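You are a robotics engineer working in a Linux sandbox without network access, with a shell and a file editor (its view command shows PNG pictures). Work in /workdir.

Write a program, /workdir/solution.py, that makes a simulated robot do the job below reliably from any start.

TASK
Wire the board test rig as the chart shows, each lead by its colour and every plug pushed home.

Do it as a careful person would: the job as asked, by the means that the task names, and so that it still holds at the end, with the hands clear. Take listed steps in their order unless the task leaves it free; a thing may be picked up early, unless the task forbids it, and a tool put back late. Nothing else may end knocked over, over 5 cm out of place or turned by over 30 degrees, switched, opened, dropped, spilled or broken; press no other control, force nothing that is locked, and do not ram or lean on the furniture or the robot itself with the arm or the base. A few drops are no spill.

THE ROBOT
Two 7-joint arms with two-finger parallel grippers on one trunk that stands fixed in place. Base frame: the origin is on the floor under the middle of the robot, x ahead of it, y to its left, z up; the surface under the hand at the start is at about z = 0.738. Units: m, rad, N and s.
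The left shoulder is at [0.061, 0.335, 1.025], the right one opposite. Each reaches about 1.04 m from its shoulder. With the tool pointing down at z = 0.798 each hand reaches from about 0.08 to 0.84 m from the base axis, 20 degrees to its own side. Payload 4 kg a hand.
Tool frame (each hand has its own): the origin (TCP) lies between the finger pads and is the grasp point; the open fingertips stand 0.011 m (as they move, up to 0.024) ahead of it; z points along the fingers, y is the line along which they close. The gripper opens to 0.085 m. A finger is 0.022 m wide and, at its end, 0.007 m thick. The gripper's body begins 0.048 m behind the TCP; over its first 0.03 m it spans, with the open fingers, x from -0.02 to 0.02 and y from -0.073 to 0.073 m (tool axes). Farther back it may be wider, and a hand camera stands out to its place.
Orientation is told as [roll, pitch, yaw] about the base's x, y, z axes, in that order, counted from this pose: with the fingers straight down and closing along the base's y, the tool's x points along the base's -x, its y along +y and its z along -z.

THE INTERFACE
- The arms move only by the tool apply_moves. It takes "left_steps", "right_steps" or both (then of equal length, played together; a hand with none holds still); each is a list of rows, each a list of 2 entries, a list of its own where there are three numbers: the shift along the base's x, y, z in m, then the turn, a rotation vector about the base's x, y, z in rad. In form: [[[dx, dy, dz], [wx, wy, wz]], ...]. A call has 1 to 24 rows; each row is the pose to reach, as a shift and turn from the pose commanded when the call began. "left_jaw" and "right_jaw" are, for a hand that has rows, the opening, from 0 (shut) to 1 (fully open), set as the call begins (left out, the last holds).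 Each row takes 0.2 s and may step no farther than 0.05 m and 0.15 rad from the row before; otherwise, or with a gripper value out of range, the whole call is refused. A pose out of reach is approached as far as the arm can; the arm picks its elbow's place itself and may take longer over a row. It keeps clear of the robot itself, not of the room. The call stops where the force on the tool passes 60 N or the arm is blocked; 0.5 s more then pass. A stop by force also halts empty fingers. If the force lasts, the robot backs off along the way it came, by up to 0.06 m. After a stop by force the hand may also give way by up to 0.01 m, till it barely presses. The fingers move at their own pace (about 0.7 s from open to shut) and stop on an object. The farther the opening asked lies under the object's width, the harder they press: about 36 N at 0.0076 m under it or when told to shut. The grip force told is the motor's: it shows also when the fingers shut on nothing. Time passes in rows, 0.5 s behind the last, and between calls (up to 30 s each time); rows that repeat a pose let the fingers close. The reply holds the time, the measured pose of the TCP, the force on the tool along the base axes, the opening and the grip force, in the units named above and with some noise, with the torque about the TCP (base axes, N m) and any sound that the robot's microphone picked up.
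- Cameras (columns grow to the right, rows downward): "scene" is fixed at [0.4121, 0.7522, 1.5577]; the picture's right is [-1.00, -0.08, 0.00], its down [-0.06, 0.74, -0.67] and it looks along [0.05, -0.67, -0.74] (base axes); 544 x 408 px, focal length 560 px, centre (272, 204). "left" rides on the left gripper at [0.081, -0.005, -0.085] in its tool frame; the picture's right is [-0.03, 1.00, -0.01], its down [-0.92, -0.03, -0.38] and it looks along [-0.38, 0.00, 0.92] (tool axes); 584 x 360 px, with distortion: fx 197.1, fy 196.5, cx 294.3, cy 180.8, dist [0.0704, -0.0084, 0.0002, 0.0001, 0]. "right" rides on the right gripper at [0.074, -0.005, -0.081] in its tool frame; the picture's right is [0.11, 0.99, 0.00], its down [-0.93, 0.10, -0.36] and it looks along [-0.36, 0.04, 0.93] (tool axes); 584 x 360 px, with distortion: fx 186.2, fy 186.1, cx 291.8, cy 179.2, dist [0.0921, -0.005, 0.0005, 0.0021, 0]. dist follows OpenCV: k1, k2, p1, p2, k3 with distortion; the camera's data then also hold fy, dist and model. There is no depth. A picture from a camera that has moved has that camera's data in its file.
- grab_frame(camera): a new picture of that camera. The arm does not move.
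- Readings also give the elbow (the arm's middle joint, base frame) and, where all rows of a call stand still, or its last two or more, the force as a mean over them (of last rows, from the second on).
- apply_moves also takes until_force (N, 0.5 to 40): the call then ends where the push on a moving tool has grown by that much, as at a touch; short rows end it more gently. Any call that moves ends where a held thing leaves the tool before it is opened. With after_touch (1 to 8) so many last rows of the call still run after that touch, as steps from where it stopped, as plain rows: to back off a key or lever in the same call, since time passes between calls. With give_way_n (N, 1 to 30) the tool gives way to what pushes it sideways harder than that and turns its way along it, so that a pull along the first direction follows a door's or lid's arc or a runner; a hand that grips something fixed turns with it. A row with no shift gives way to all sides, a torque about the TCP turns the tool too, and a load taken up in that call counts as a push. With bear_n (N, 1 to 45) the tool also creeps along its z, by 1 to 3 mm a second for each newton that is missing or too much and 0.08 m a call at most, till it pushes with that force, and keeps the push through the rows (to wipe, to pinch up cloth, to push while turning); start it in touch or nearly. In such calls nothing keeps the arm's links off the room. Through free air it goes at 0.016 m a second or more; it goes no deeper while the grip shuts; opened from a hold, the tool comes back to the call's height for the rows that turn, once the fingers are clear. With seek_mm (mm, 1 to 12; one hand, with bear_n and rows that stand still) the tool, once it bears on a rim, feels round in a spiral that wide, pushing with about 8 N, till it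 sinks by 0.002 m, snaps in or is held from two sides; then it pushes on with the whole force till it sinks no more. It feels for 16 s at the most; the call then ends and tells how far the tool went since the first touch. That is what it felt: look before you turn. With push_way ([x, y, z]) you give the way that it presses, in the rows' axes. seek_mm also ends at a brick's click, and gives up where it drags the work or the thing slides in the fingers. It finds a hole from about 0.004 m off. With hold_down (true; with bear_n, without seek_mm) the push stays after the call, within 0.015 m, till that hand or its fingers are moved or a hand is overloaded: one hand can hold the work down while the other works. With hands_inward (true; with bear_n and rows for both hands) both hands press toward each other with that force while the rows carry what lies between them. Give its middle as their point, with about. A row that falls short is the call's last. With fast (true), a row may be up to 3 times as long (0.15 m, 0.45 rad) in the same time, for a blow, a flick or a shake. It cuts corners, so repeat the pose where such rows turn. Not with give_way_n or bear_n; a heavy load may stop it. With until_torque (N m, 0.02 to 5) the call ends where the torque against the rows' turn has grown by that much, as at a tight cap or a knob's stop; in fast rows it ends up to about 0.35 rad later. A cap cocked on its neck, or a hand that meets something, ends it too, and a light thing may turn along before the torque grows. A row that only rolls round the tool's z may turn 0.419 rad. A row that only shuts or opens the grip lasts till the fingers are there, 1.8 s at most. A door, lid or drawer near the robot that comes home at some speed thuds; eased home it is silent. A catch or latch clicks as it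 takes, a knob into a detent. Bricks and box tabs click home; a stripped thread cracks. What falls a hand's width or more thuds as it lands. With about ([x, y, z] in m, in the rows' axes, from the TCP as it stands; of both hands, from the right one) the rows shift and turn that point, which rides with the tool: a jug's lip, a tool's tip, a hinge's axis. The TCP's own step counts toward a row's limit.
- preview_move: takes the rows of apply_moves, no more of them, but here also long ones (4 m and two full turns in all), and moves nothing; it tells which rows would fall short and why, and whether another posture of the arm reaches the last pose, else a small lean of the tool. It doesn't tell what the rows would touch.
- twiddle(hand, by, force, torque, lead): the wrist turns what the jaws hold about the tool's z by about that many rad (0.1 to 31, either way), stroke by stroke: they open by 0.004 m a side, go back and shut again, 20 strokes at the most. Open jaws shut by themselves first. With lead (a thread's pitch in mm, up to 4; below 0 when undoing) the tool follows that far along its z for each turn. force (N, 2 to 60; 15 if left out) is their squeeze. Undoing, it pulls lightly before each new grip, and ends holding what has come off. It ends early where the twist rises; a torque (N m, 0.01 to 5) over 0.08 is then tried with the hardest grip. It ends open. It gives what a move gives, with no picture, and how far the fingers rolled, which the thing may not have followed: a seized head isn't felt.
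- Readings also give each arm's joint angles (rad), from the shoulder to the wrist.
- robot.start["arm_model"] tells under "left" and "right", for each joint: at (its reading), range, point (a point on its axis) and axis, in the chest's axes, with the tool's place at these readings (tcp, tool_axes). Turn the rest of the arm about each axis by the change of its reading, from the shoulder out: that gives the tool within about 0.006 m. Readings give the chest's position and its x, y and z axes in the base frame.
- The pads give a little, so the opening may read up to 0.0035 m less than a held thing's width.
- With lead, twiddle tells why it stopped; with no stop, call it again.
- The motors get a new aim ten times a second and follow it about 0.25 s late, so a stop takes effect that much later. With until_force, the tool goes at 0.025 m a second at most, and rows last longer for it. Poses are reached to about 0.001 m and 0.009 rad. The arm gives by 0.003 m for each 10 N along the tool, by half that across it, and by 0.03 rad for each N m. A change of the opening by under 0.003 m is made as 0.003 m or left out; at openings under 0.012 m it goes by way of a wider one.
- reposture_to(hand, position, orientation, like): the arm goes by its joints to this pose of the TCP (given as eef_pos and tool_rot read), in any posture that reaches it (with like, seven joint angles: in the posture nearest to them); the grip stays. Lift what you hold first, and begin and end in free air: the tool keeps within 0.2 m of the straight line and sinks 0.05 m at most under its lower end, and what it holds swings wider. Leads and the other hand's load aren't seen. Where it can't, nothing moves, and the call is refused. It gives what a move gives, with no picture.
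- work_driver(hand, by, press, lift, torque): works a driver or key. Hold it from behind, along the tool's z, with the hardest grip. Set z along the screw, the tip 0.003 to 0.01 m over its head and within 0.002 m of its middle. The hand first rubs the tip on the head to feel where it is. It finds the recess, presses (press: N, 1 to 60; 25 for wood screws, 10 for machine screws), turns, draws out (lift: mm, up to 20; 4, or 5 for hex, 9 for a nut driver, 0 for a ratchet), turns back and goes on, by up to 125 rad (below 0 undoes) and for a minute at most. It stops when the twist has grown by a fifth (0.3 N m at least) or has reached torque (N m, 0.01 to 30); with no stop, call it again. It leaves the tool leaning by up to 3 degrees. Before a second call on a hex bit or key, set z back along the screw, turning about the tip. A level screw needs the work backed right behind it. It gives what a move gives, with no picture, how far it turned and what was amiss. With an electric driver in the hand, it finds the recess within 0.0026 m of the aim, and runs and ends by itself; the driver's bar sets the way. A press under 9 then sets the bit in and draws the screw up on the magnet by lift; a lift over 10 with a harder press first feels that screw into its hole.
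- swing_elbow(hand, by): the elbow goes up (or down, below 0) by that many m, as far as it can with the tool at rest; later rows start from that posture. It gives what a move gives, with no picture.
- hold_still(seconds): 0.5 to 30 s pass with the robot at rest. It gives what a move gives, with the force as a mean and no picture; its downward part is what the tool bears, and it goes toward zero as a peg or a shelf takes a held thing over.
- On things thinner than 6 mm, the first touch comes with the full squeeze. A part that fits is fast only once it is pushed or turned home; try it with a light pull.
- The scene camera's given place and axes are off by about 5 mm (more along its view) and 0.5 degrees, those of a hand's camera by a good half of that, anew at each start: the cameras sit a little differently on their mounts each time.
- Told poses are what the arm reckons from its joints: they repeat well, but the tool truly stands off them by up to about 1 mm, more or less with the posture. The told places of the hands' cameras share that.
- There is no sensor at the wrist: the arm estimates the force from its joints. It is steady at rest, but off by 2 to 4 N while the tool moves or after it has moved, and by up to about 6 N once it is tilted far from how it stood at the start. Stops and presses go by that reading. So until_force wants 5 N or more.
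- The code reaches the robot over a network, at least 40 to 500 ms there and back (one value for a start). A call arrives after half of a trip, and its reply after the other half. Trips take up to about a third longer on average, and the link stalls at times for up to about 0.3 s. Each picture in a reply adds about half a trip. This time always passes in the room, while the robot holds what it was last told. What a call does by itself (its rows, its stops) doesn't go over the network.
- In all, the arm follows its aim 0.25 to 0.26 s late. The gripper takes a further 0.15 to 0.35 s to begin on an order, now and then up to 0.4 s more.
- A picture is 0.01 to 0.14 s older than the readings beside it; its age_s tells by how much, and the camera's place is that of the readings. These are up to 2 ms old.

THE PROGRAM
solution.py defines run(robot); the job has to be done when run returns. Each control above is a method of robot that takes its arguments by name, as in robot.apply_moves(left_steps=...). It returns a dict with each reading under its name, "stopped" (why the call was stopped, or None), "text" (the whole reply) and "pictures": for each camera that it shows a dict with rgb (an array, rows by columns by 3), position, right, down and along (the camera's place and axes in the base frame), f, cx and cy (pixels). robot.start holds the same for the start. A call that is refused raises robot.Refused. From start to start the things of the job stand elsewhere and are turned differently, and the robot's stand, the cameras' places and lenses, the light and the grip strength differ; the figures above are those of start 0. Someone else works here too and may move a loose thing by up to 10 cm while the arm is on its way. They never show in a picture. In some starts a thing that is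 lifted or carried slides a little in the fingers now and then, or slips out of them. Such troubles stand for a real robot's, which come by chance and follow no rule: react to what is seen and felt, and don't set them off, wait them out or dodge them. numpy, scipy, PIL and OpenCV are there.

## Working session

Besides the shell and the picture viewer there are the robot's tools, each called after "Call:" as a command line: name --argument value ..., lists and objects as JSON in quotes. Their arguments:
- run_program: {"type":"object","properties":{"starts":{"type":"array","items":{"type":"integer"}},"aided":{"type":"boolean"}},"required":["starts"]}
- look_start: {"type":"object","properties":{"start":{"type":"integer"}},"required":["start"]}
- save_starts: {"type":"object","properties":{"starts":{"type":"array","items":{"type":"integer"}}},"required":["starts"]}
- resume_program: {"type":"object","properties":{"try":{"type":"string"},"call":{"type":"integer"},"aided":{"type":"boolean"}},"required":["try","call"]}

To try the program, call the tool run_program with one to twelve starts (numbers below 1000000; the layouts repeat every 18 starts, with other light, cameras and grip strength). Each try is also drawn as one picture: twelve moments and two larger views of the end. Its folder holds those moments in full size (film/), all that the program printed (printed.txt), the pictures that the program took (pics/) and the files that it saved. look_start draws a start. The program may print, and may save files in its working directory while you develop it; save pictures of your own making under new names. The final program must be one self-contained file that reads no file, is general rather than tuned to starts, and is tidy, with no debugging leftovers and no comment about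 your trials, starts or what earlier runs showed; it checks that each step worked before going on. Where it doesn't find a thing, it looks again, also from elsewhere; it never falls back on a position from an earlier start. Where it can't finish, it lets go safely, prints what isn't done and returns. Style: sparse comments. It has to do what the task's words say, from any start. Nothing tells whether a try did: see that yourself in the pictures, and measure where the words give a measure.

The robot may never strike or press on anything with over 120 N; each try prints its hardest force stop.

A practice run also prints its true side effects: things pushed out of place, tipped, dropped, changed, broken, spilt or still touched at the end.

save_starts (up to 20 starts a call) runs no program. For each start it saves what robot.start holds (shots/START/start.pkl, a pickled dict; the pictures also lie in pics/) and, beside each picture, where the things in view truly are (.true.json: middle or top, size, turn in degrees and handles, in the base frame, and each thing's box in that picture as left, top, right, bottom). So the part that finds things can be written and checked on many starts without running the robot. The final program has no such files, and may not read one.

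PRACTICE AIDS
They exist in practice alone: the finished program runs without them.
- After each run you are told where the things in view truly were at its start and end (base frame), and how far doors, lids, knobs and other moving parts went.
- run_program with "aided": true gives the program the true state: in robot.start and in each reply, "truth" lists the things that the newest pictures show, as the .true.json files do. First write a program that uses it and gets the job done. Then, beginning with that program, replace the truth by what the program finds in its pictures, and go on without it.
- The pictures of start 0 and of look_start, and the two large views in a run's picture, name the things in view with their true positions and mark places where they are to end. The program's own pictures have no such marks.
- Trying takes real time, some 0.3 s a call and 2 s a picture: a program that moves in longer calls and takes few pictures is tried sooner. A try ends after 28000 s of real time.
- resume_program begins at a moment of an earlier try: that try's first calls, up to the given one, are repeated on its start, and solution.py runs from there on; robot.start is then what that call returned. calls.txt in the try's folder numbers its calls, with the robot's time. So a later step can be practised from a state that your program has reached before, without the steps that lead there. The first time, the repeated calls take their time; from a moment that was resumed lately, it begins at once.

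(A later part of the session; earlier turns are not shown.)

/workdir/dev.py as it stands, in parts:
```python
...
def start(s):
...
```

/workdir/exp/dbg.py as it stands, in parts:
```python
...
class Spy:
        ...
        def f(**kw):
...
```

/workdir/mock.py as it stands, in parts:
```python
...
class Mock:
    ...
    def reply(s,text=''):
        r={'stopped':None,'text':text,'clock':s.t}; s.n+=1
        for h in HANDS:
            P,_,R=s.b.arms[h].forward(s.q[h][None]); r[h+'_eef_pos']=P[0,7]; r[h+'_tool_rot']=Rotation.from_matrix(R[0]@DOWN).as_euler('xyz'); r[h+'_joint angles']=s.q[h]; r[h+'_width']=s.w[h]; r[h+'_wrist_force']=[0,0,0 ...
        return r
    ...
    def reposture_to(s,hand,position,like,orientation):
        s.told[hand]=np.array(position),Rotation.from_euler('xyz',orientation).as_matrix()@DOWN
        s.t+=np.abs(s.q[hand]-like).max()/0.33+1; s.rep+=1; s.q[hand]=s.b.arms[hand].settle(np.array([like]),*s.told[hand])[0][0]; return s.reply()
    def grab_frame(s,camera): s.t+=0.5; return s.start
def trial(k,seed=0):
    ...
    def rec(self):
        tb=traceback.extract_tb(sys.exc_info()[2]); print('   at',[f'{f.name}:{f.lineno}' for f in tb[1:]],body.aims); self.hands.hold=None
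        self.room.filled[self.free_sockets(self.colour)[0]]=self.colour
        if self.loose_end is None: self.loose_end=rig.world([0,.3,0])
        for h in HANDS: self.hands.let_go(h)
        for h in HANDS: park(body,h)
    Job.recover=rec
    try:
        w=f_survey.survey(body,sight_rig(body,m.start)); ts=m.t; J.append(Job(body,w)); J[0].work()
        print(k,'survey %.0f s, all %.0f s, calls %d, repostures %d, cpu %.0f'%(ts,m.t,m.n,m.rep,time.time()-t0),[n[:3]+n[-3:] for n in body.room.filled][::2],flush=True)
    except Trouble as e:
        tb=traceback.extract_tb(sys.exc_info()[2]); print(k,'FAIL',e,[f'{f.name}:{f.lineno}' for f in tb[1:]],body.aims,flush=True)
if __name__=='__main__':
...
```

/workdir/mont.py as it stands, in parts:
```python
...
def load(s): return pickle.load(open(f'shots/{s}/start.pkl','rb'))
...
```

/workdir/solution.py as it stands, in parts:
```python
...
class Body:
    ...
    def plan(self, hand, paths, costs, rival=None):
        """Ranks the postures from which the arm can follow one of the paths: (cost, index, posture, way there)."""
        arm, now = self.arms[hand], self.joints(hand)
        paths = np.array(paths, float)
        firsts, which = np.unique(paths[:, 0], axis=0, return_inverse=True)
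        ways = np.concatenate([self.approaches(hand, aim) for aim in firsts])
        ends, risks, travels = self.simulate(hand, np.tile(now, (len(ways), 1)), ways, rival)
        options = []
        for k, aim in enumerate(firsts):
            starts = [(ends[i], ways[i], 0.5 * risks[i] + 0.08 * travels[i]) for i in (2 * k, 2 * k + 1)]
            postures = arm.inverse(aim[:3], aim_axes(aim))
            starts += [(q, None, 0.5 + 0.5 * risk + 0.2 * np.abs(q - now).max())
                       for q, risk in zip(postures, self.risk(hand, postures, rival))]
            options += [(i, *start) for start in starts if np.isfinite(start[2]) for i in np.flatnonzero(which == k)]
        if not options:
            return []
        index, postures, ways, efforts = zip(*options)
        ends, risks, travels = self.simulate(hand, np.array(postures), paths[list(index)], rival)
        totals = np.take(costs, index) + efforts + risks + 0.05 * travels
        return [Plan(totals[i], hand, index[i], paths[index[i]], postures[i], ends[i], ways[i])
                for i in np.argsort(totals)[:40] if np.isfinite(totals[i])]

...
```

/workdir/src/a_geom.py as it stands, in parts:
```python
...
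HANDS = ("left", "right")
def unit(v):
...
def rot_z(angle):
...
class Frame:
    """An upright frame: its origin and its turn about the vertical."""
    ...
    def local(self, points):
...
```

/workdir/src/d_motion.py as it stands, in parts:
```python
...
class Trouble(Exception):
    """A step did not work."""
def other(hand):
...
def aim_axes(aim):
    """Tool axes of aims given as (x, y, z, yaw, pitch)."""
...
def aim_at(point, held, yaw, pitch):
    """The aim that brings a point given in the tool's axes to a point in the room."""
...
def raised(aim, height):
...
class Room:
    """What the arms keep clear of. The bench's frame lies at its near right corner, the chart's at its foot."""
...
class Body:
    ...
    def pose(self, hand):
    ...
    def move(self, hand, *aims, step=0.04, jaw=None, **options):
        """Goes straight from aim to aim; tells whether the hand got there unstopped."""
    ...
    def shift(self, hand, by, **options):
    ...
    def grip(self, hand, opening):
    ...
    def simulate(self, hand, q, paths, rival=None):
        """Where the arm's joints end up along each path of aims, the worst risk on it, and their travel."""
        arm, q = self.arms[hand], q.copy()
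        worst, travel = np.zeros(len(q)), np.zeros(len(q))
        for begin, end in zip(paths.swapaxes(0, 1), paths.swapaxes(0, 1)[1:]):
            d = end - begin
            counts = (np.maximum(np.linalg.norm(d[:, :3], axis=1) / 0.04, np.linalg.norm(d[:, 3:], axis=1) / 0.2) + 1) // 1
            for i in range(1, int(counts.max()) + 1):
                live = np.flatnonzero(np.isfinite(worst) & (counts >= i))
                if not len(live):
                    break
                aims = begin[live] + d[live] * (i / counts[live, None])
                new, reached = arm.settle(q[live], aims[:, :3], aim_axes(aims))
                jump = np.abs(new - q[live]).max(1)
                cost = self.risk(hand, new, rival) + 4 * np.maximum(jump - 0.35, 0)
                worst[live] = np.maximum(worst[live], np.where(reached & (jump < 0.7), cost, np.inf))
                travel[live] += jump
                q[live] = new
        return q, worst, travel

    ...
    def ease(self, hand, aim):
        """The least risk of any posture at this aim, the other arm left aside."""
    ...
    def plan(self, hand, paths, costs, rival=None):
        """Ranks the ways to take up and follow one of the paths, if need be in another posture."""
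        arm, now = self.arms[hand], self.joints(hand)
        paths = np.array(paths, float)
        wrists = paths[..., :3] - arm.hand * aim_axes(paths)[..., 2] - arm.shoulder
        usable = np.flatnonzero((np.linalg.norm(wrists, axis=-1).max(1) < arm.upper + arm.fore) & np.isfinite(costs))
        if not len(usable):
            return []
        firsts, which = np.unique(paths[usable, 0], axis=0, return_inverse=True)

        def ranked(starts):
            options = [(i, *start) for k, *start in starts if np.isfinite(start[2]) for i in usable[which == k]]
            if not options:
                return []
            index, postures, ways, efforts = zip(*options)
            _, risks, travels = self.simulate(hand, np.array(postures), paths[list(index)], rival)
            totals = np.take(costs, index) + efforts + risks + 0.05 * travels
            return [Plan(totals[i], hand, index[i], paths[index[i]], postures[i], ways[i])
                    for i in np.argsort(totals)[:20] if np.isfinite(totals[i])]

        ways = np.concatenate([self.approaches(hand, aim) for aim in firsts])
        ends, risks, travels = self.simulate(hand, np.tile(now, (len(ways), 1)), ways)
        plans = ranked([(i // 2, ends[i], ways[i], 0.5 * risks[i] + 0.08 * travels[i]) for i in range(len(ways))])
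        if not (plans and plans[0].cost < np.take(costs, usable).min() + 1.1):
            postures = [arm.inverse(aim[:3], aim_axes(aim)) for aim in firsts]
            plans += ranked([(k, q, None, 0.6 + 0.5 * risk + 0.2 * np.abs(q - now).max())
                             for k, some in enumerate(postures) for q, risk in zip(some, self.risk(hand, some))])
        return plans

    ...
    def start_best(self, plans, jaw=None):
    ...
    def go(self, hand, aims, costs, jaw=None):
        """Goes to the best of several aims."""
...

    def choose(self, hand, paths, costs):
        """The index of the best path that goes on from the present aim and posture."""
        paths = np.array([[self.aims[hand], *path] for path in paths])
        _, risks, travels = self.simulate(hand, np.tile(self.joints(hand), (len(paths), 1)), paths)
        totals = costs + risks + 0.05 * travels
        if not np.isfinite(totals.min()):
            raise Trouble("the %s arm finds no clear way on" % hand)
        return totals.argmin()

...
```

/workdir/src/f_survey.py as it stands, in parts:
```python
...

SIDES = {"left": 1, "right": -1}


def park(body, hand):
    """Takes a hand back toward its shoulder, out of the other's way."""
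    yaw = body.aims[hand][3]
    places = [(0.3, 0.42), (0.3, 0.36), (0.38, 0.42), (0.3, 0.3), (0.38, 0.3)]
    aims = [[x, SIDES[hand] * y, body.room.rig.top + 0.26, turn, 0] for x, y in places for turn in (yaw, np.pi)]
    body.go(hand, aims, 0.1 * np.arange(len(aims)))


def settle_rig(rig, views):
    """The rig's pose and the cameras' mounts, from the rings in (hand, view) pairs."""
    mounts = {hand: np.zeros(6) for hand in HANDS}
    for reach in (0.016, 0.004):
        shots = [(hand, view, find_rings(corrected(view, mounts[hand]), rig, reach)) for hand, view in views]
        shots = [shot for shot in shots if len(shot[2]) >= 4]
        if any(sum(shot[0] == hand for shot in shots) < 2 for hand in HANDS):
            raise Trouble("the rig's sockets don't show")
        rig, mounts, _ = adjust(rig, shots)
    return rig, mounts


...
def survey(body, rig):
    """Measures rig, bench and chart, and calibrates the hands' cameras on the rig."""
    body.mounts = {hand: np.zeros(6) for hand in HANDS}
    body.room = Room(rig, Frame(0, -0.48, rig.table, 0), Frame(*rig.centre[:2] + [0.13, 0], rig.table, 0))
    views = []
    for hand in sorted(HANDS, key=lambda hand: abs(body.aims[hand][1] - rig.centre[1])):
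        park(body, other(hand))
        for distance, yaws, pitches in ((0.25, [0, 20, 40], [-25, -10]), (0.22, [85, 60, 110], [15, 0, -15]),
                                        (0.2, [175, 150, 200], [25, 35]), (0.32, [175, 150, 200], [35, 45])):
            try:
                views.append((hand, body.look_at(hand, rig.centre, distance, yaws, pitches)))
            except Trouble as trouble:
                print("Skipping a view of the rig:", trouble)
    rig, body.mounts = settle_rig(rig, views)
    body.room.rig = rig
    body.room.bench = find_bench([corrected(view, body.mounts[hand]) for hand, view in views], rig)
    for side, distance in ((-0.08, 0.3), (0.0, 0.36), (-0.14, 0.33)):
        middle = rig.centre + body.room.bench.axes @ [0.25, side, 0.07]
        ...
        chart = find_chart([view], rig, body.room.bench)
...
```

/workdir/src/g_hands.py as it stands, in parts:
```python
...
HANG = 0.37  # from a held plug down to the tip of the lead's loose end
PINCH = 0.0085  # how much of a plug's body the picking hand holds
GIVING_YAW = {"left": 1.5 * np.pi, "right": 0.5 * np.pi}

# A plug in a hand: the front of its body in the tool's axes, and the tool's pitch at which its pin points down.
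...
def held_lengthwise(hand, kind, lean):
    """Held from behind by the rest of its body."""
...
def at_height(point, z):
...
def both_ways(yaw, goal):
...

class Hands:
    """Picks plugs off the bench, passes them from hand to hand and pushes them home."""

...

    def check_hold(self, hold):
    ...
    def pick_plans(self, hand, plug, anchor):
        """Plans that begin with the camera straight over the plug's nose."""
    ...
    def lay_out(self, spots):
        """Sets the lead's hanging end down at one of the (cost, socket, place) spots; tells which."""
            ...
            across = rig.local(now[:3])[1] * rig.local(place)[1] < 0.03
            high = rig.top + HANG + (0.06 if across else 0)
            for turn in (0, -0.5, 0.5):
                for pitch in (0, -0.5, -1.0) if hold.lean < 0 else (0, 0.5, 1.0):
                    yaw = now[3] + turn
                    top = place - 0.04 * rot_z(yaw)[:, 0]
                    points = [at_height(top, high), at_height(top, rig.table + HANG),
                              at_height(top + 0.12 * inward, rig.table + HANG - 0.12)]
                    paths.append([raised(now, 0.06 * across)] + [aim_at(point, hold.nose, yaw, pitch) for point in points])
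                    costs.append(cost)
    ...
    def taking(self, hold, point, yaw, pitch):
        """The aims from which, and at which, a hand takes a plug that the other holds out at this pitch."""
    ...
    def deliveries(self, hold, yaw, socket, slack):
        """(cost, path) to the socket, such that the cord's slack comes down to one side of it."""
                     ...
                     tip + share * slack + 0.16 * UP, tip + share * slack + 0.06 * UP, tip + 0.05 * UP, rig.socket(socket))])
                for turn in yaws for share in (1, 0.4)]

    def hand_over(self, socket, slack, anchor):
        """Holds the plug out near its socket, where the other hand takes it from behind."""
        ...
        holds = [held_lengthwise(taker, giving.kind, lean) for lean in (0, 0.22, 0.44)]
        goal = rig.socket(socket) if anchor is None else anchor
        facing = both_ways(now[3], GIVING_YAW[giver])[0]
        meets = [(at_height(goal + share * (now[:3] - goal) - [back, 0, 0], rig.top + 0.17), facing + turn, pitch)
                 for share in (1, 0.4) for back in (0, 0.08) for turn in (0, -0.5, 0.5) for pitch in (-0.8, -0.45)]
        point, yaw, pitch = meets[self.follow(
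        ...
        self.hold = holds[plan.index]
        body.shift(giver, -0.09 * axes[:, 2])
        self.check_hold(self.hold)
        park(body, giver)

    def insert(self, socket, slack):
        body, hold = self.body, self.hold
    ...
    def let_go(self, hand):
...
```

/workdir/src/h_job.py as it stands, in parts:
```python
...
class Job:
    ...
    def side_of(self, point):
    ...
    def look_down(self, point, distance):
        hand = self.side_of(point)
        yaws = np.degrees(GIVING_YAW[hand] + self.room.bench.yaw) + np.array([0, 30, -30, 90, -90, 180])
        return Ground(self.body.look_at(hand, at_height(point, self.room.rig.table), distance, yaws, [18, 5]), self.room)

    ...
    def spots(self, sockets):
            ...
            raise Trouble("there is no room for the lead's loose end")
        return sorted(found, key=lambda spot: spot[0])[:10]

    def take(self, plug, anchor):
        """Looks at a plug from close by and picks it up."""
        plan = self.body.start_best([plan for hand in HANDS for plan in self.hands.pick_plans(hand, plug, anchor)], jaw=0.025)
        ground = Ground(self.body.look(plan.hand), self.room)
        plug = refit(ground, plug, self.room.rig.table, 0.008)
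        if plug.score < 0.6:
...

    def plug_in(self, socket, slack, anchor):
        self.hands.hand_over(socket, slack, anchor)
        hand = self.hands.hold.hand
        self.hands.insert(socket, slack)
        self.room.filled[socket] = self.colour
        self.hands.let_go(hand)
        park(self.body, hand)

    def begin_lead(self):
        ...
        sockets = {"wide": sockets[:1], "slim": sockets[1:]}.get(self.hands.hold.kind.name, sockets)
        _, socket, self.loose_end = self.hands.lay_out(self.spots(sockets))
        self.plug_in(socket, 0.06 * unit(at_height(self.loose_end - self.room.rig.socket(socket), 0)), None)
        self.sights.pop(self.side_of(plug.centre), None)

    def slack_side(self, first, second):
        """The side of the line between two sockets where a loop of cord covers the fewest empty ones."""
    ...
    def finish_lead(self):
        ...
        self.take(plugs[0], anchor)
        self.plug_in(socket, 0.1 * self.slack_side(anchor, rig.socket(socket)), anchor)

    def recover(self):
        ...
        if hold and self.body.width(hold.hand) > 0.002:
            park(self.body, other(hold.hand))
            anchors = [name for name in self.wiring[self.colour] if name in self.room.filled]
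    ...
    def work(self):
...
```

```bash
cd /workdir && python3 - <<'E'
p='mock.py'; t=open(p).read()
t=t.replace("        s.t+=np.abs(s.q[hand]-like)","        s.where.append((s.n,[f.name for f in traceback.extract_stack() if f.name not in ('go','start_best','take_up','reposture_to','look_at','look_down')][-1],hand[0]))\n        s.t+=np.abs(s.q[hand]-like)").replace("s.n=0","s.n=0; s.where=[]")
t=t.replace("[::2],flush=True)","[::2],' '.join(f'{w}.{h}' for i,(n,w,h) in enumerate(m.where) if i==0 or m.where[i-1][0]!=n-1),flush=True)")
open(p,'w').write(t)
p='src/h_job.py'; t=open(p).read()
t=t.replace("return sorted(found, key=lambda spot: spot[0])[:10]","return sorted(found, key=lambda spot: spot[0])[:30]")
t=t.replace('''        plan = self.body.start_best([plan for hand in HANDS for plan in self.hands.pick_plans(hand, plug, anchor)], jaw=0.025)
''','''        plan = self.body.start_best([plan for hand in HANDS for plan in self.hands.pick_plans(hand, plug, anchor)], jaw=0.025)
        park(self.body, other(plan.hand), GIVING_YAW[plan.hand])
''')
open(p,'w').write(t)
p='src/f_survey.py'; t=open(p).read()
t=t.replace('''def park(body, hand):''','''def park(body, hand, yaw=None):''').replace("    yaw = body.aims[hand][3]\n","    yaw = body.aims[hand][3] if yaw is None else yaw\n").replace("0.1 * np.arange(len(aims))","[0.1 * i + 0.3 * (i % 2) for i in range(len(aims))]")
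open(p,'w').write(t)
p='src/g_hands.py'; t=open(p).read()
t=t.replace("for turn in (0, -0.5, 0.5):\n                for pitch in (0, -0.5, -1.0) if hold.lean < 0 else (0, 0.5, 1.0):","for turn in (0, -0.5, 0.5, -0.9, 0.9):\n                for pitch in np.copysign([0, 0.5, 0.9, 1.25], hold.lean):")
t=t.replace("[at_height(top, high),","[at_height(top + 0.03 * inward, high),")
open(p,'w').write(t)
p='src/d_motion.py'; t=open(p).read()
t=t.replace('''        worst, travel = np.zeros(len(q)), np.zeros(len(q))
''','''        wrists = np.linalg.norm(paths[..., :3] - arm.hand * aim_axes(paths)[..., 2] - arm.shoulder, axis=-1)
        worst, travel = np.where(wrists.max(1) < arm.upper + arm.fore, 0, np.inf), np.zeros(len(q))
''')
t=t.replace('''        wrists = paths[..., :3] - arm.hand * aim_axes(paths)[..., 2] - arm.shoulder
        usable = np.flatnonzero((np.linalg.norm(wrists, axis=-1).max(1) < arm.upper + arm.fore) & np.isfinite(costs))
        if not len(usable):
            return []
        firsts, which = np.unique(paths[usable, 0], axis=0, return_inverse=True)
''','''        firsts, which = np.unique(paths[:, 0], axis=0, return_inverse=True)
''').replace("for i in usable[which == k]]","for i in np.flatnonzero(which == k)]").replace("np.take(costs, usable).min()","min(costs)")
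open(p,'w').write(t)
E
cat > mm.sh <<'E'
(timeout 560 python3 mock.py $1 0 1 2 3 4 5 6 7 8 > tmp/m1.txt 2>&1 & timeout 560 python3 mock.py $1 9 10 11 12 13 14 15 16 17 > tmp/m2.txt 2>&1; wait); cat tmp/m1.txt tmp/m2.txt | sed 's/array//g; s/Setback with the//; s/  */ /g' | cut -c1-330
E
bash mm.sh 0
```

```text
 white lead: the right arm finds no clear way on.
 at ['begin_lead:85', 'lay_out:104', 'follow:46', 'choose:302'] {'left': ([0.3 , 0.42 , 1.048 , 1.5708, 0. ]), 'right': ([ 0.4117, -0.2709, 1.1781, 1.5708, 0. ])}
 yellow lead: the left arm finds no clear way on.
 at ['begin_lead:85', 'lay_out:104', 'follow:46', 'choose:302'] {'left': ([0.5421, 0.2993, 1.1776, 4.7124, 0. ]), 'right': ([ 0.3 , -0.42 , 1.048 , 4.7124, 0. ])}
0 survey 61 s, all 989 s, calls 355, repostures 46, cpu 21 ['DC OUT', 'FLAUSB', 'VOLR -', 'VOLR +', 'REGR -', 'AMM IN', 'AMMOUT'] park.r survey.r park.r take.l hand_over.r park.l hand_over.l take.r park.r park.l hand_over.l take.r hand_over.l take.l park.r hand_over.l park.r park.r hand_over.l park.l
 red lead: the left arm finds no clear way on.
 at ['begin_lead:85', 'lay_out:104', 'follow:46', 'choose:302'] {'left': ([0.4781, 0.3578, 1.1776, 4.7124, 0. ]), 'right': ([ 0.38 , -0.42 , 1.048 , 4.7124, 0. ])}
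1 survey 70 s, all 952 s, calls 343, repostures 20, cpu 19 ['DC OUT', 'JIGUSB', 'VOLR -', 'VOLR +', 'REGR -', 'REGR +', 'AMMOUT'] survey.r park.r park.r hand_over.r sight.r take.r hand_over.l park.r hand_over.l hand_over.l hand_over.l
 red lead: the left arm finds no clear way on.
 at ['begin_lead:85', 'lay_out:104', 'follow:46', 'choose:302'] {'left': ([0.5652, 0.336 , 1.1776, 4.7124, 0. ]), 'right': ([ 0.3 , -0.42 , 1.048 , 4.7124, 0. ])}
2 survey 71 s, all 981 s, calls 348, repostures 29, cpu 20 ['DC OUT', 'FLAUSB', 'VOLR -', 'VOLR +', 'REGR -', 'REGR +', 'AMMOUT'] park.r survey.r take.r park.r park.r hand_over.r hand_over.l hand_over.l park.l hand_over.l hand_over.r hand_over.l
 white lead: the right arm finds no clear way on.
 at ['begin_lead:85', 'lay_out:104', 'follow:46', 'choose:302'] {'left': ([0.3 , 0.42 , 1.048 , 1.5708, 0. ]), 'right': ([ 0.5133, -0.2518, 1.1764, 1.5708, 0. ])}
 red lead: the left arm finds no clear way on.
 at ['begin_lead:85', 'lay_out:104', 'follow:46', 'choose:302'] {'left': ([ 0.624 , 0.33 , 1.1751, 4.7124, -0.4 ]), 'right': ([ 0.3 , -0.42 , 1.048 , 3.1416, 0. ])}
 yellow lead: the left arm finds no clear way on.
 at ['begin_lead:85', 'lay_out:104', 'follow:46', 'choose:302'] {'left': ([ 0.624 , 0.33 , 1.1751, 4.7124, -0.4 ]), 'right': ([ 0.3 , -0.42 , 1.048 , 3.1416, 0. ])}
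3 survey 53 s, all 881 s, calls 314, repostures 19, cpu 20 ['DC OUT', 'FLAUSB', 'VOLR -', 'VOLR +', 'BATT -', 'REGR +', 'AMMOUT'] take.l take.r take.r hand_over.l take.r hand_over.l hand_over.l hand_over.l sight.r take.l finish_lead.r hand_over.l take.l hand_over.l
 red lead: the left arm finds no clear way on.
 at ['begin_lead:85', 'lay_out:104', 'follow:46', 'choose:302'] {'left': ([0.5315, 0.3871, 1.1776, 4.7124, 0. ]), 'right': ([ 0.38 , -0.42 , 1.048 , 4.7124, 0. ])}
 yellow lead: the left arm finds no clear way on.
 at ['begin_lead:85', 'lay_out:104', 'follow:46', 'choose:302'] {'left': ([0.5315, 0.3871, 1.1776, 4.7124, 0. ]), 'right': ([ 0.3 , -0.42 , 1.048 , 4.7124, 0. ])}
4 survey 62 s, all 910 s, calls 333, repostures 22, cpu 20 ['DC OUT', 'JIGUSB', 'VOLR -', 'VOLR +', 'REGR -', 'REGR +', 'AMMOUT'] take.r park.r finish_lead.r take.r park.r take.r hand_over.l hand_over.l hand_over.l hand_over.l
 white lead: the right arm finds no clear way on.
 at ['begin_lead:85', 'lay_out:104', 'follow:46', 'choose:302'] {'left': ([0.3 , 0.42 , 1.048 , 3.1416, 0. ]), 'right': ([ 0.4903, -0.2295, 1.1791, 1.5708, 0. ])}
5 survey 60 s, all 975 s, calls 349, repostures 31, cpu 21 ['DC OUT', 'FLAUSB', 'VOLR -', 'VOLR +', 'REGR -', 'AMM IN', 'AMMOUT'] survey.l park.l hand_over.r take.r park.r hand_over.r hand_over.l hand_over.l park.r hand_over.r park.r hand_over.r hand_over.l park.r park.l
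 red lead: no arm can get there.
 at ['begin_lead:82', 'take:58', 'start_best:290'] {'left': ([0.3 , 0.42 , 1.048 , 0.5236, 0. ]), 'right': ([ 0.5208, -0.2899, 0.9216, 1.6057, 0.3142])}
6 survey 71 s, all 934 s, calls 344, repostures 34, cpu 20 ['DC OUT', 'JIGUSB', 'VOLR -', 'VOLR +', 'REGR -', 'REGR +', 'AMMOUT'] park.r survey.r take.r park.r park.l hand_over.l hand_over.l hand_over.l hand_over.l hand_over.l park.r finish_lead.r take.r
 white lead: no arm can get there.
 at ['finish_lead:103', 'plug_in:67', 'hand_over:142', 'start_best:290'] {'left': ([ 0.45 , 0.4074, 0.9757, 4.7124, -0.45 ]), 'right': ([ 0.3 , -0.36 , 1.048 , 4.7124, 0. ])}
7 survey 61 s, all 1001 s, calls 354, repostures 25, cpu 20 ['DC OUT', 'JIGUSB', 'VOLR -', 'VOLR +', 'REGR -', 'AMM IN', 'AMMOUT'] take.r park.r park.r park.r hand_over.l park.r hand_over.l park.r take.l hand_over.r park.r park.r hand_over.r park.r
 white lead: the right arm finds no clear way on.
 at ['begin_lead:85', 'lay_out:104', 'follow:46', 'choose:302'] {'left': ([0.3 , 0.42 , 1.048 , 1.5708, 0. ]), 'right': ([ 0.5474, -0.4054, 1.1791, 1.5708, 0. ])}
 yellow lead: the left arm finds no clear way on.
 at ['begin_lead:85', 'lay_out:104', 'follow:46', 'choose:302'] {'left': ([ 0.5796, 0.1916, 1.1751, 4.7124, -0.4 ]), 'right': ([ 0.3 , -0.42 , 1.048 , 4.7124, 0. ])}
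8 survey 50 s, all 923 s, calls 337, repostures 26, cpu 19 ['DC OUT', 'FLAUSB', 'VOLR -', 'VOLR +', 'REGR -', 'AMM IN', 'AMMOUT'] park.r park.r hand_over.r hand_over.r park.l hand_over.l park.l hand_over.l park.l hand_over.l hand_over.l take.l
9 FAIL no arm can get there ['survey:45', 'park:11', 'go:294', 'start_best:290'] {'left': ([ 0.4487, 0.1011, 1.0482, 0. , -0.002 ]), 'right': ([ 0.4733, -0.2676, 1.0799, -0.002 , 0. ])}
 white lead: the right arm finds no clear way on.
 at ['begin_lead:85', 'lay_out:104', 'follow:46', 'choose:302'] {'left': ([0.3 , 0.42 , 1.048 , 1.5708, 0. ]), 'right': ([ 0.4873, -0.2128, 1.1791, 1.5708, 0. ])}
 red lead: the left arm finds no clear way on.
 at ['begin_lead:85', 'lay_out:104', 'follow:46', 'choose:302'] {'left': ([0.496 , 0.3776, 1.1776, 4.7124, 0. ]), 'right': ([ 0.3 , -0.36 , 1.048 , 4.7124, 0. ])}
10 survey 52 s, all 950 s, calls 341, repostures 26, cpu 18 ['DC OUT', 'FLAUSB', 'VOLR -', 'VOLR +', 'REGR -', 'REGR +', 'AMMOUT'] hand_over.r take.r hand_over.r park.r park.r park.r park.r hand_over.l park.r hand_over.l hand_over.r park.r
 red lead: the left arm finds no clear way on.
 at ['begin_lead:85', 'lay_out:104', 'follow:46', 'choose:302'] {'left': ([0.5117, 0.3421, 1.1776, 4.7124, 0. ]), 'right': ([ 0.3 , -0.42 , 1.048 , 4.7124, 0. ])}
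11 survey 72 s, all 991 s, calls 351, repostures 29, cpu 20 ['DC OUT', 'JIGUSB', 'VOLR -', 'VOLR +', 'REGR -', 'REGR +', 'AMMOUT'] hand_over.r take.r hand_over.r hand_over.l hand_over.l take.r hand_over.l hand_over.l hand_over.l park.r park.r park.r hand_over.r finish_lead.r
 red lead: the left arm finds no clear way on.
 at ['begin_lead:85', 'lay_out:104', 'follow:46', 'choose:302'] {'left': ([0.5265, 0.2967, 1.1776, 4.7124, 0. ]), 'right': ([ 0.3 , -0.42 , 1.048 , 4.7124, 0. ])}
12 survey 72 s, all 1001 s, calls 357, repostures 41, cpu 21 ['DC OUT', 'FLAUSB', 'VOLR -', 'VOLR +', 'REGR -', 'REGR +', 'AMMOUT'] park.r survey.r hand_over.r take.r hand_over.r hand_over.l hand_over.l park.l park.r take.r take.l park.r park.l park.r take.l park.r hand_over.r finish_lead.r take.r hand_over.l
 white lead: the right arm finds no clear way on.
 at ['begin_lead:85', 'lay_out:104', 'follow:46', 'choose:302'] {'left': ([0.3 , 0.42 , 1.048 , 1.5708, 0. ]), 'right': ([ 0.4633, -0.199 , 1.174 , 1.5708, -0.4 ])}
 red lead: the left arm finds no clear way on.
 at ['begin_lead:85', 'lay_out:104', 'follow:46', 'choose:302'] {'left': ([0.5433, 0.3929, 1.1776, 4.7124, 0. ]), 'right': ([ 0.3 , -0.36 , 1.048 , 4.7124, 0. ])}
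13 survey 67 s, all 945 s, calls 339, repostures 25, cpu 19 ['DC OUT', 'FLAUSB', 'VOLR -', 'VOLR +', 'REGR -', 'REGR +', 'AMMOUT'] park.r hand_over.r hand_over.r hand_over.l take.r hand_over.l hand_over.l hand_over.l sight.r hand_over.l
 grey lead: no arm can get there.
 at ['begin_lead:86', 'plug_in:67', 'hand_over:142', 'start_best:290'] {'left': ([ 0.6247, 0.4066, 0.9744, 4.7124, -0.45 ]), 'right': ([ 0.3 , -0.42 , 1.048 , 4.7124, 0. ])}
 white lead: the right arm finds no clear way on.
 at ['begin_lead:85', 'lay_out:104', 'follow:46', 'choose:302'] {'left': ([0.3 , 0.42 , 1.048 , 1.5708, 0. ]), 'right': ([ 0.5847, -0.195 , 1.1756, 1.5708, -0.4 ])}
14 survey 74 s, all 911 s, calls 328, repostures 17, cpu 18 ['DC OUT', 'FLAUSB', 'VOLR -', 'VOLR +', 'REGR -', 'AMM IN', 'BATT +'] survey.r park.r park.r hand_over.l take.r hand_over.l park.r hand_over.l
 red lead: the left arm finds no clear way on.
 at ['begin_lead:85', 'lay_out:104', 'follow:46', 'choose:302'] {'left': ([ 0.5731, 0.2922, 1.1751, 4.7124, -0.4 ]), 'right': ([ 0.3 , -0.42 , 1.048 , 4.7124, 0. ])}
 yellow lead: the left arm finds no clear way on.
 at ['begin_lead:85', 'lay_out:104', 'follow:46', 'choose:302'] {'left': ([ 0.5731, 0.2922, 1.1751, 4.7124, -0.4 ]), 'right': ([ 0.3 , -0.42 , 1.048 , 4.7124, 0. ])}
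15 survey 61 s, all 916 s, calls 334, repostures 27, cpu 19 ['DC OUT', 'JIGUSB', 'VOLR -', 'VOLR +', 'BATT -', 'REGR +', 'AMMOUT'] take.r take.r hand_over.l park.l hand_over.l park.r hand_over.l park.r sight.r take.l hand_over.l take.r
16 FAIL no arm can get there ['survey:45', 'park:11', 'go:294', 'start_best:290'] {'left': ([0.4698, 0.2735, 1.0805, 0.002 , 0. ]), 'right': ([ 0.4994, -0.2157, 1.0066, 0. , -0.002 ])}
 yellow lead: the left arm finds no clear way on.
 at ['begin_lead:85', 'lay_out:104', 'follow:46', 'choose:302'] {'left': ([0.4742, 0.403 , 1.1776, 4.7124, 0. ]), 'right': ([ 0.3 , -0.42 , 1.048 , 4.7124, 0. ])}
17 survey 60 s, all 975 s, calls 350, repostures 26, cpu 21 ['DC OUT', 'JIGUSB', 'VOLR -', 'VOLR +', 'REGR -', 'AMM IN', 'AMMOUT'] park.r take.r hand_over.r park.r hand_over.l take.r hand_over.l take.r hand_over.l park.r park.r park.r park.r hand_over.l park.r
```

```bash
cd /workdir && python3 - <<'E'
p='src/f_survey.py'; t=open(p).read()
a=t.index('def park'); b=t.index('def settle_rig')
t=t[:a]+'''def park(body, hand, busy):
    """Takes a hand up and away from where the other is going to work."""
    now, height = body.aims[hand], body.room.rig.top + 0.22
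    places = [now[:2]] + [[x, SIDES[hand] * y] for x in (0.28, 0.38, 0.5, 0.62) for y in (0.24, 0.32, 0.4, 0.48, 0.56)]
    aims = np.array([[*place, height, yaw, 0] for place in places for yaw in (now[3], GIVING_YAW[hand])])
    spacing = np.minimum(np.linalg.norm(aims[:, :2] - busy[:2], axis=1), 0.14 + SIDES[hand] * (aims[:, 1] - busy[1]))
    if spacing[0] < 0.38 or now[2] < height - 0.08:
        body.go(hand, aims, 15 * np.maximum(0.4 - spacing, 0))


'''+t[b:]
t=t.replace('SIDES = {"left": 1, "right": -1}\n','SIDES = {"left": 1, "right": -1}\nGIVING_YAW = {"left": 1.5 * np.pi, "right": 0.5 * np.pi}\n')
t=t.replace("park(body, other(hand))","park(body, other(hand), rig.centre)").replace("            park(body, hand)\n","")
open(p,'w').write(t)
p='src/g_hands.py'; t=open(p).read()
t=t.replace('GIVING_YAW = {"left": 1.5 * np.pi, "right": 0.5 * np.pi}\n','')
t=t.replace("for turn in (0, -0.5, 0.5, -0.9, 0.9):\n                for pitch in np.copysign([0, 0.5, 0.9, 1.25], hold.lean):","for turn in (0, -0.6, 0.6, -1.3, 1.3):\n                for pitch in np.copysign([0, 0.4, 0.8], hold.lean):")
t=t.replace("def hand_over(self, socket, slack, anchor):","def hand_over(self, socket, slack, height):")
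t=t.replace("        goal = rig.socket(socket) if anchor is None else anchor\n","        goal = rig.socket(socket)\n")
t=t.replace("rig.top + 0.17), facing","rig.top + height), facing").replace("for share in (1, 0.4) for back","for share in (0.8, 0.4, 0) for back")
t=t.replace("park(body, giver)","park(body, giver, goal)")
open(p,'w').write(t)
p='src/h_job.py'; t=open(p).read()
t=t.replace('''        plan = self.body.start_best([plan for hand in HANDS for plan in self.hands.pick_plans(hand, plug, anchor)], jaw=0.025)
        park(self.body, other(plan.hand), GIVING_YAW[plan.hand])
''','''        hand = self.side_of(plug.centre)
        park(self.body, other(hand), plug.centre)
        plan = self.body.start_best(self.hands.pick_plans(hand, plug, anchor), jaw=0.025)
''')
t=t.replace('''        hand = self.side_of(point)
''','''        hand = self.side_of(point)
        park(self.body, other(hand), point)
''')
t=t.replace('''    def plug_in(self, socket, slack, anchor):
        self.hands.hand_over(socket, slack, anchor)
''','''    def plug_in(self, socket, slack):
''').replace("        self.hands.let_go(hand)\n        park(self.body, hand)\n","        self.hands.let_go(hand)\n")
t=t.replace('''        _, socket, self.loose_end = self.hands.lay_out(self.spots(sockets))
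        self.plug_in(socket, 0.06 * unit(at_height(self.loose_end - self.room.rig.socket(socket), 0)), None)
''','''        spots = self.spots(sockets)
        _, socket, place = spots[0]
        spots = [spot for spot in spots if spot[1] == socket and self.side_of(spot[2]) == self.side_of(place)]
        slack = 0.06 * unit(at_height(place - self.room.rig.socket(socket), 0))
        crossing = self.side_of(place) != self.hands.hold.hand
        if crossing:
            self.hands.hand_over(socket, slack, HANG + 0.06)
        self.loose_end = self.hands.lay_out(spots)[2]
        if not crossing:
            self.hands.hand_over(socket, slack, 0.17)
        self.plug_in(socket, slack)
''')
t=t.replace('''        self.plug_in(socket, 0.1 * self.slack_side(anchor, rig.socket(socket)), anchor)
''','''        slack = 0.1 * self.slack_side(anchor, rig.socket(socket))
        self.hands.hand_over(socket, slack, 0.17)
        self.plug_in(socket, slack)
''')
t=t.replace("park(self.body, other(hold.hand))","park(self.body, other(hold.hand), self.body.aims[hold.hand])").replace("            park(self.body, hand)\n","            park(self.body, hand, self.room.rig.centre)\n")
open(p,'w').write(t)
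p='src/d_motion.py'; t=open(p).read()
t=t.replace("None, 0.6 + 0.5 * risk","None, 0.9 + 0.5 * risk").replace("min(costs) + 1.1","min(costs) + 1.4")
open(p,'w').write(t)
p='mock.py'; t=open(p).read()
t=t.replace("park(body,h)","park(body,h,rig.centre)").replace("[n[:3]+n[-3:] for n in body.room.filled][::2],","").replace("f'{w}.{h}'","f'{w[:2]}{h}'").replace("body.aims)","np.round(list(body.aims.values()),2).tolist())").replace("body.aims,flush","np.round(list(body.aims.values()),2).tolist(),flush")
open(p,'w').write(t)
E
bash mm.sh 0
```

```text
0 survey 40 s, all 874 s, calls 323, repostures 14, cpu 18 tal har hal hal
1 survey 62 s, all 895 s, calls 322, repostures 15, cpu 19 har har tar hal tal hal tal
2 survey 66 s, all 902 s, calls 329, repostures 17, cpu 20 par sur har hal hal hal
3 survey 49 s, all 898 s, calls 327, repostures 17, cpu 20 har tar tal har hal tal hal
 white lead: the right arm finds no clear way on.
 at ['finish_lead:114', 'plug_in:70', 'insert:162', 'choose:302'] [[0.62, 0.56, 1.01, 4.71, 0.0], [0.4, 0.25, 0.97, 4.71, 1.12]]
4 survey 59 s, all 912 s, calls 334, repostures 18, cpu 18 har hal fir hal har har
5 survey 52 s, all 907 s, calls 329, repostures 21, cpu 19 sul pal hal par har tar hal hal hal par
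 red lead: no arm can get there.
 at ['begin_lead:82', 'take:61', 'start_best:290'] [[0.5, 0.24, 1.01, 2.09, 0.0], [0.5, -0.24, 1.01, 1.57, 0.0]]
 yellow lead: the left arm finds no clear way on.
 at ['finish_lead:114', 'plug_in:70', 'insert:162', 'choose:302'] [[0.45, -0.17, 0.97, 1.57, 1.12], [0.5, -0.4, 1.01, 1.57, 0.0]]
6 survey 66 s, all 841 s, calls 315, repostures 22, cpu 17 par sur hal har tar hal tar tar hal
 white lead: no arm can get there.
 at ['finish_lead:113', 'hand_over:141', 'start_best:290'] [[0.38, 0.39, 0.98, 4.71, -0.45], [0.5, -0.15, 1.29, 7.85, -0.8]]
 yellow lead: the right arm finds no clear way on.
 at ['begin_lead:92', 'lay_out:103', 'follow:45', 'choose:302'] [[0.37, 0.41, 1.27, 4.71, -0.8], [0.37, 0.33, 1.24, 4.71, 0.77]]
7 survey 48 s, all 868 s, calls 321, repostures 16, cpu 20 har har hal hal tal har har
 red lead: the right arm finds no clear way on.
 at ['begin_lead:92', 'lay_out:103', 'follow:45', 'choose:302'] [[0.51, 0.19, 1.29, 4.71, -0.8], [0.51, 0.08, 1.24, 4.71, 0.99]]
8 survey 41 s, all 892 s, calls 326, repostures 19, cpu 21 tar har tar tar par tar har hal
9 FAIL no arm can get there ['survey:48', 'park:14', 'go:294', 'start_best:290'] [[0.45, 0.1, 1.05, 0.0, -0.0], [0.47, -0.27, 1.08, -0.0, 0.0]]
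 white lead: no arm can get there.
 at ['begin_lead:91', 'hand_over:156', 'park:14', 'go:294', 'start_best:290'] [[0.46, -0.11, 1.24, 1.57, 0.77], [0.46, -0.22, 1.29, 1.57, -0.8]]
10 survey 49 s, all 873 s, calls 324, repostures 17, cpu 20 tar par tar hal hal har hal
11 survey 62 s, all 904 s, calls 326, repostures 12, cpu 19 har tar hal har tar
12 survey 62 s, all 899 s, calls 330, repostures 22, cpu 20 par sur hal har hal hal hal hal
13 survey 59 s, all 924 s, calls 334, repostures 17, cpu 19 har har tar par hal hal hal har
 grey lead: no arm can get there.
 at ['begin_lead:94', 'hand_over:141', 'start_best:290'] [[0.63, 0.36, 0.97, 4.71, -0.45], [0.62, -0.24, 1.01, 1.57, 0.0]]
14 survey 62 s, all 850 s, calls 314, repostures 17, cpu 16 sur har har tar tal hal
15 survey 48 s, all 886 s, calls 327, repostures 19, cpu 19 tar hal hal pal hal hal
16 FAIL no arm can get there ['survey:48', 'park:14', 'go:294', 'start_best:290'] [[0.47, 0.27, 1.08, 0.0, 0.0], [0.5, -0.22, 1.01, 0.0, -0.0]]
17 survey 50 s, all 892 s, calls 331, repostures 18, cpu 18 har har tar hal tar hal hal
```

```bash
cd /workdir && python3 - <<'E'
p='src/f_survey.py'; t=open(p).read()
t=t.replace("    body.room = Room(rig, Frame(0, -0.48, rig.table, 0),","    wall = min(-0.48, body.state[\"right_elbow\"][1] - 0.12, body.aims[\"right\"][1] - 0.13)\n    body.room = Room(rig, Frame(0, wall, rig.table, 0),")
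open(p,'w').write(t)
p='src/g_hands.py'; t=open(p).read()
t=t.replace('''        body.shift(giver, -0.09 * axes[:, 2])
''','''        clear = body.aims[giver] - [*0.04 * axes[:, 2], 0, 0]
        ways = [[clear, clear + [*-0.09 * rot_z(yaw + turn)[:, 0], 0, tilt]] for turn in (0, -0.6, 0.6) for tilt in (0, 0.3)]
        body.move(giver, clear, step=0.02)
        body.move(giver, *ways[body.choose(giver, ways, 0.05 * np.arange(6), rival=False)])
''')
open(p,'w').write(t)
p='src/d_motion.py'; t=open(p).read()
t=t.replace("def choose(self, hand, paths, costs):","def choose(self, hand, paths, costs, rival=None):").replace("(len(paths), 1)), paths)","(len(paths), 1)), paths, rival)")
open(p,'w').write(t)
p='mock.py'; t=open(p).read()
t=t.replace("r[h+'_eef_pos']=P[0,7];","r[h+'_eef_pos']=P[0,7]; r[h+'_elbow']=P[0,3];").replace(",' '.join(f'{w[:2]}{h}' for i,(n,w,h) in enumerate(m.where) if i==0 or m.where[i-1][0]!=n-1)","").replace("'survey %.0f s, all %.0f s, calls %d, repostures %d, cpu %.0f'%(ts,m.t,m.n,m.rep,time.time()-t0),flush=True","'%.0fs r%d;'%(m.t,m.rep),flush=True,end=' '")
open(p,'w').write(t)
E
bash mm.sh 0; python3 - <<'E'
from dev import *
R=pickle.load(open('rooms.pkl','rb'))
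for s in range(18):
    rig,b=R[s]; e=start(s)[0]['right_elbow']; print(s,rig.centre[:2].round(2),round(np.degrees(rig.yaw)),round(np.degrees(b.yaw)),b.local(rig.centre)[:2].round(2),round(b.local(e)[1],2),end=' | ')
E
```

```text
0 892s r11; 1 918s r18; 2 897s r8; red lead: the left arm finds no clear way on.
 at ['begin_lead:91', 'hand_over:157', 'choose:302'] [[0.55, 0.26, 1.25, 4.71, -0.45], [0.55, 0.22, 1.23, 4.71, 1.12]]
 yellow lead: the left arm finds no clear way on.
 at ['begin_lead:91', 'hand_over:133', 'follow:45', 'choose:302'] [[0.62, 0.33, 1.18, 4.71, -0.4], [0.38, -0.4, 1.01, 1.57, 0.0]]
3 901s r22; white lead: the right arm finds no clear way on.
 at ['finish_lead:114', 'plug_in:70', 'insert:165', 'choose:302'] [[0.62, 0.56, 1.01, 4.71, 0.0], [0.4, 0.25, 0.97, 4.71, 1.12]]
 yellow lead: the left arm finds no clear way on.
 at ['begin_lead:91', 'hand_over:157', 'choose:302'] [[0.4, 0.35, 1.26, 4.71, -0.8], [0.4, 0.28, 1.24, 4.71, 0.77]]
4 883s r10; red lead: the left arm finds no clear way on.
 at ['begin_lead:91', 'hand_over:133', 'follow:45', 'choose:302'] [[0.5, 0.36, 1.18, 4.71, 0.0], [0.59, -0.23, 1.01, 1.69, 0.0]]
5 855s r16; red lead: no arm can get there.
 at ['begin_lead:82', 'take:61', 'start_best:290'] [[0.5, 0.24, 1.01, 2.09, 0.0], [0.5, -0.24, 1.01, 1.57, 0.0]]
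6 862s r15; white lead: no arm can get there.
 at ['finish_lead:113', 'hand_over:141', 'start_best:290'] [[0.38, 0.39, 0.98, 4.71, -0.45], [0.44, -0.19, 1.26, 7.85, -0.5]]
7 905s r17; red lead: the left arm finds no clear way on.
 at ['begin_lead:91', 'hand_over:157', 'choose:302'] [[0.51, 0.15, 1.26, 4.71, -0.8], [0.51, 0.08, 1.24, 4.71, 0.77]]
8 906s r14; blue lead: the left arm finds no clear way on.
 at ['begin_lead:95', 'plug_in:70', 'insert:165', 'choose:302'] [[0.36, -0.26, 0.97, 1.57, 1.12], [0.62, -0.48, 1.01, 1.57, 0.0]]
9 914s r16; white lead: the right arm finds no clear way on.
 at ['begin_lead:91', 'hand_over:157', 'choose:302'] [[0.46, -0.11, 1.24, 1.57, 0.77], [0.46, -0.18, 1.26, 1.57, -0.8]]
10 889s r21; 11 921s r11; 12 910s r15; white lead: the right arm finds no clear way on.
 at ['finish_lead:114', 'plug_in:70', 'insert:165', 'choose:302'] [[0.28, 0.56, 1.01, 4.71, 0.0], [0.47, 0.28, 0.97, 4.71, 1.34]]
13 959s r20; grey lead: no arm can get there.
 at ['begin_lead:94', 'hand_over:141', 'start_best:290'] [[0.63, 0.36, 0.97, 4.71, -0.45], [0.62, -0.24, 1.01, 1.57, 0.0]]
 red lead: the left arm finds no clear way on.
 at ['begin_lead:91', 'hand_over:157', 'choose:302'] [[0.57, 0.17, 1.25, 4.71, -0.45], [0.57, 0.12, 1.23, 4.71, 1.12]]
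 yellow lead: the left arm finds no clear way on.
 at ['begin_lead:91', 'hand_over:157', 'choose:302'] [[0.49, 0.15, 1.26, 4.71, -0.45], [0.49, 0.1, 1.23, 4.71, 1.12]]
14 829s r14; 15 884s r18; white lead: the right arm finds no clear way on.
 at ['begin_lead:91', 'hand_over:157', 'choose:302'] [[0.49, -0.14, 1.23, 1.57, 1.12], [0.49, -0.2, 1.27, 1.57, -0.45]]
 red lead: the left arm finds no clear way on.
 at ['begin_lead:91', 'hand_over:133', 'follow:45', 'choose:302'] [[0.46, 0.33, 1.18, 4.71, 0.0], [0.75, -0.18, 0.93, 2.32, 0.31]]
16 833s r14; red lead: the left arm finds no clear way on.
 at ['begin_lead:91', 'hand_over:157', 'choose:302'] [[0.4, 0.37, 1.26, 4.71, -0.8], [0.4, 0.3, 1.24, 4.71, 0.77]]
 yellow lead: the left arm finds no clear way on.
 at ['begin_lead:91', 'hand_over:157', 'choose:302'] [[0.4, 0.36, 1.26, 4.71, -0.8], [0.4, 0.29, 1.24, 4.71, 0.77]]
17 871s r12; 
0 [0.54 0.  ] -7 -13 [0.2  0.63] 0.38 | 1 [0.5  0.06] -7 -7 [0.23 0.6 ] 0.15 | 2 [0.59 0.04] -1 8 [0.26 0.63] 0.24 | 3 [0.63 0.02] -5 -11 [0.28 0.61] 0.21 | 4 [0.49 0.1 ] 17 -4 [0.23 0.66] 0.21 | 5 [0.51 0.07] 9 7 [0.24 0.6 ] 0.24 | 6 [0.47 0.03] -15 2 [0.23 0.6 ] 0.2 | 7 [0.46 0.15] -15 7 [0.22 0.64] 0.23 | 8 [ 0.58 -0.11] -9 -11 [0.22 0.58] 0.41 | 9 [ 0.51 -0.07] -37 -14 [0.22 0.6 ] 0.16 | 10 [0.51 0.08] -1 7 [0.24 0.57] 0.19 | 11 [0.46 0.05] -21 -7 [0.2  0.65] 0.22 | 12 [0.47 0.01] -17 -7 [0.22 0.62] 0.18 | 13 [0.52 0.1 ] 1 0 [0.25 0.59] 0.17 | 14 [0.6  0.11] -9 9 [0.25 0.61] 0.3 | 15 [ 0.57 -0.01] 5 -12 [0.25 0.62] 0.23 | 16 [0.58 0.06] 21 13 [0.23 0.62] 0.21 | 17 [0.44 0.11] 3 -3 [0.22 0.65] 0.22 | 
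```

```bash
cd /workdir && python3 - <<'E'
p='src/g_hands.py'; t=open(p).read()
a=t.index('    def hand_over'); b=t.index('    def insert')
t=t[:a]+'''    def hold_out(self, socket, slack, height):
        """Holds the plug out where the other hand can take it and deliver it; gives that hand's plans and holds."""
        body, rig, giving = self.body, self.room.rig, self.hold
        taker, now, goal = other(giving.hand), body.aims[giving.hand], rig.socket(socket)
        holds = [held_lengthwise(taker, giving.kind, lean) for lean in (0, 0.22, 0.44)]
        facing = both_ways(now[3], GIVING_YAW[giving.hand])[0]
        meets = [(at_height(goal + share * (now[:3] - goal) - [back, 0, 0], rig.top + height), facing + turn, pitch)
                 for share in (0.8, 0.4, 0, -0.4) for back in (0, 0.08) for turn in (0, -0.5, 0.5) for pitch in (-0.8, -0.5)]
        aims = [aim_at(point, giving.nose, yaw, pitch) for point, yaw, pitch in meets]
        costs = np.array([0.01 * i + max(body.ease(taker, aim) for aim in self.taking(holds[0], *meet))
                          for i, meet in enumerate(meets)])
        for limit in (2, 2.5, 3, 4, np.inf, np.inf):
            best = body.choose(giving.hand, [[aim, withdrawn(aim)] for aim in aims], costs)
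            body.travel(giving.hand, aims[best])
            (pos, axes), (_, yaw, pitch) = body.pose(giving.hand), meets[best]
            options = [(hold, cost + 2 * hold.lean, [*self.taking(hold, pos + axes @ giving.nose, yaw, pitch), *path])
                       for hold in holds for cost, path in self.deliveries(hold, yaw, socket, slack)]
            plans = body.plan(taker, [option[2] for option in options], [option[1] for option in options], rival=False)
            if any(plan.cost < limit for plan in plans):
                return plans, [option[0] for option in options]
            costs += np.exp(-np.linalg.norm((aims - aims[best]) / [0.1, 0.1, 0.1, 1, 1], axis=1))
        raise Trouble("the hands find no place to pass the plug")

    def hand_over(self, socket, slack, height):
        """The other hand takes the plug from behind, so that it can push along it."""
        body, giver, taker = self.body, self.hold.hand, other(self.hold.hand)
        plans, holds = self.hold_out(socket, slack, height)
        plan = body.start_best(plans, jaw=0.04)
        self.check_hold(self.hold)
        back, at = plan.path[:2]
        body.travel(taker, *[at + share * (back - at) for share in (0.7, 0.4, 0.2, 0.1, 0.04, 0)])
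        body.grip(taker, 0)
        try:
            self.check_hold(holds[plan.index])
        except Trouble:
            body.grip(taker, 0.04)
            body.travel(taker, back)
            raise
        body.grip(giver, 0.03)
        self.hold = holds[plan.index]
        body.move(giver, withdrawn(body.aims[giver]), step=0.025)
        self.check_hold(self.hold)
        park(body, giver, max(plan.path, key=lambda aim: SIDES[giver] * aim[1]))

'''+t[b:]
t=t.replace('''class Hands:''','''def withdrawn(aim):
    return aim - [*0.11 * rot_z(aim[3])[:, 0], 0, 0]


class Hands:''')
t=t.replace("(0.06 if across else 0)","(0.03 if across else 0)").replace("[raised(now, 0.06 * across)] + ","")
t=t.replace("for share in (1, 0.4)]","for share in (1, 0.5, 0)]")
open(p,'w').write(t)
p='src/h_job.py'; t=open(p).read()
t=t.replace("HANG + 0.06","HANG + 0.03")
open(p,'w').write(t)
E
bash mm.sh 0
```

```text
 red lead: the right arm finds no clear way on.
 at ['begin_lead:92', 'lay_out:107', 'follow:49', 'choose:302'] [[0.62, 0.56, 1.01, 4.71, 0.0], [0.56, 0.03, 1.21, 4.71, 0.77]]
0 886s r17; 1 883s r11; 2 867s r7; 3 913s r17; 4 905s r15; 5 896s r24; red lead: no arm can get there.
 at ['begin_lead:82', 'take:61', 'start_best:290'] [[0.38, 0.24, 1.01, 0.52, 0.0], [0.5, -0.24, 1.01, 1.57, 0.0]]
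6 826s r12; white lead: the hands find no place to pass the plug.
 at ['finish_lead:113', 'hand_over:154', 'hold_out:149'] [[0.37, 0.39, 0.97, 5.21, -0.8], [0.62, -0.32, 1.01, 1.57, 0.0]]
 red lead: the left arm finds no clear way on.
 at ['begin_lead:91', 'hand_over:154', 'hold_out:140', 'choose:302'] [[0.45, 0.44, 1.18, 4.71, 0.0], [0.64, -0.11, 1.01, 1.57, 0.0]]
7 849s r24; 8 895s r3; 9 908s r13; 10 881s r15; 11 896s r9; 12 888s r8; white lead: the right arm finds no clear way on.
 at ['finish_lead:114', 'plug_in:70', 'insert:176', 'choose:302'] [[0.28, 0.56, 1.01, 5.21, 0.0], [0.49, 0.28, 0.97, 5.21, 1.07]]
 yellow lead: the left arm finds no clear way on.
 at ['begin_lead:91', 'hand_over:154', 'hold_out:140', 'choose:302'] [[0.46, 0.39, 1.18, 4.71, 0.0], [0.28, -0.32, 1.01, 1.57, 0.0]]
13 863s r11; 14 926s r26; 15 865s r7; 16 875s r11; 17 886s r14; 
```

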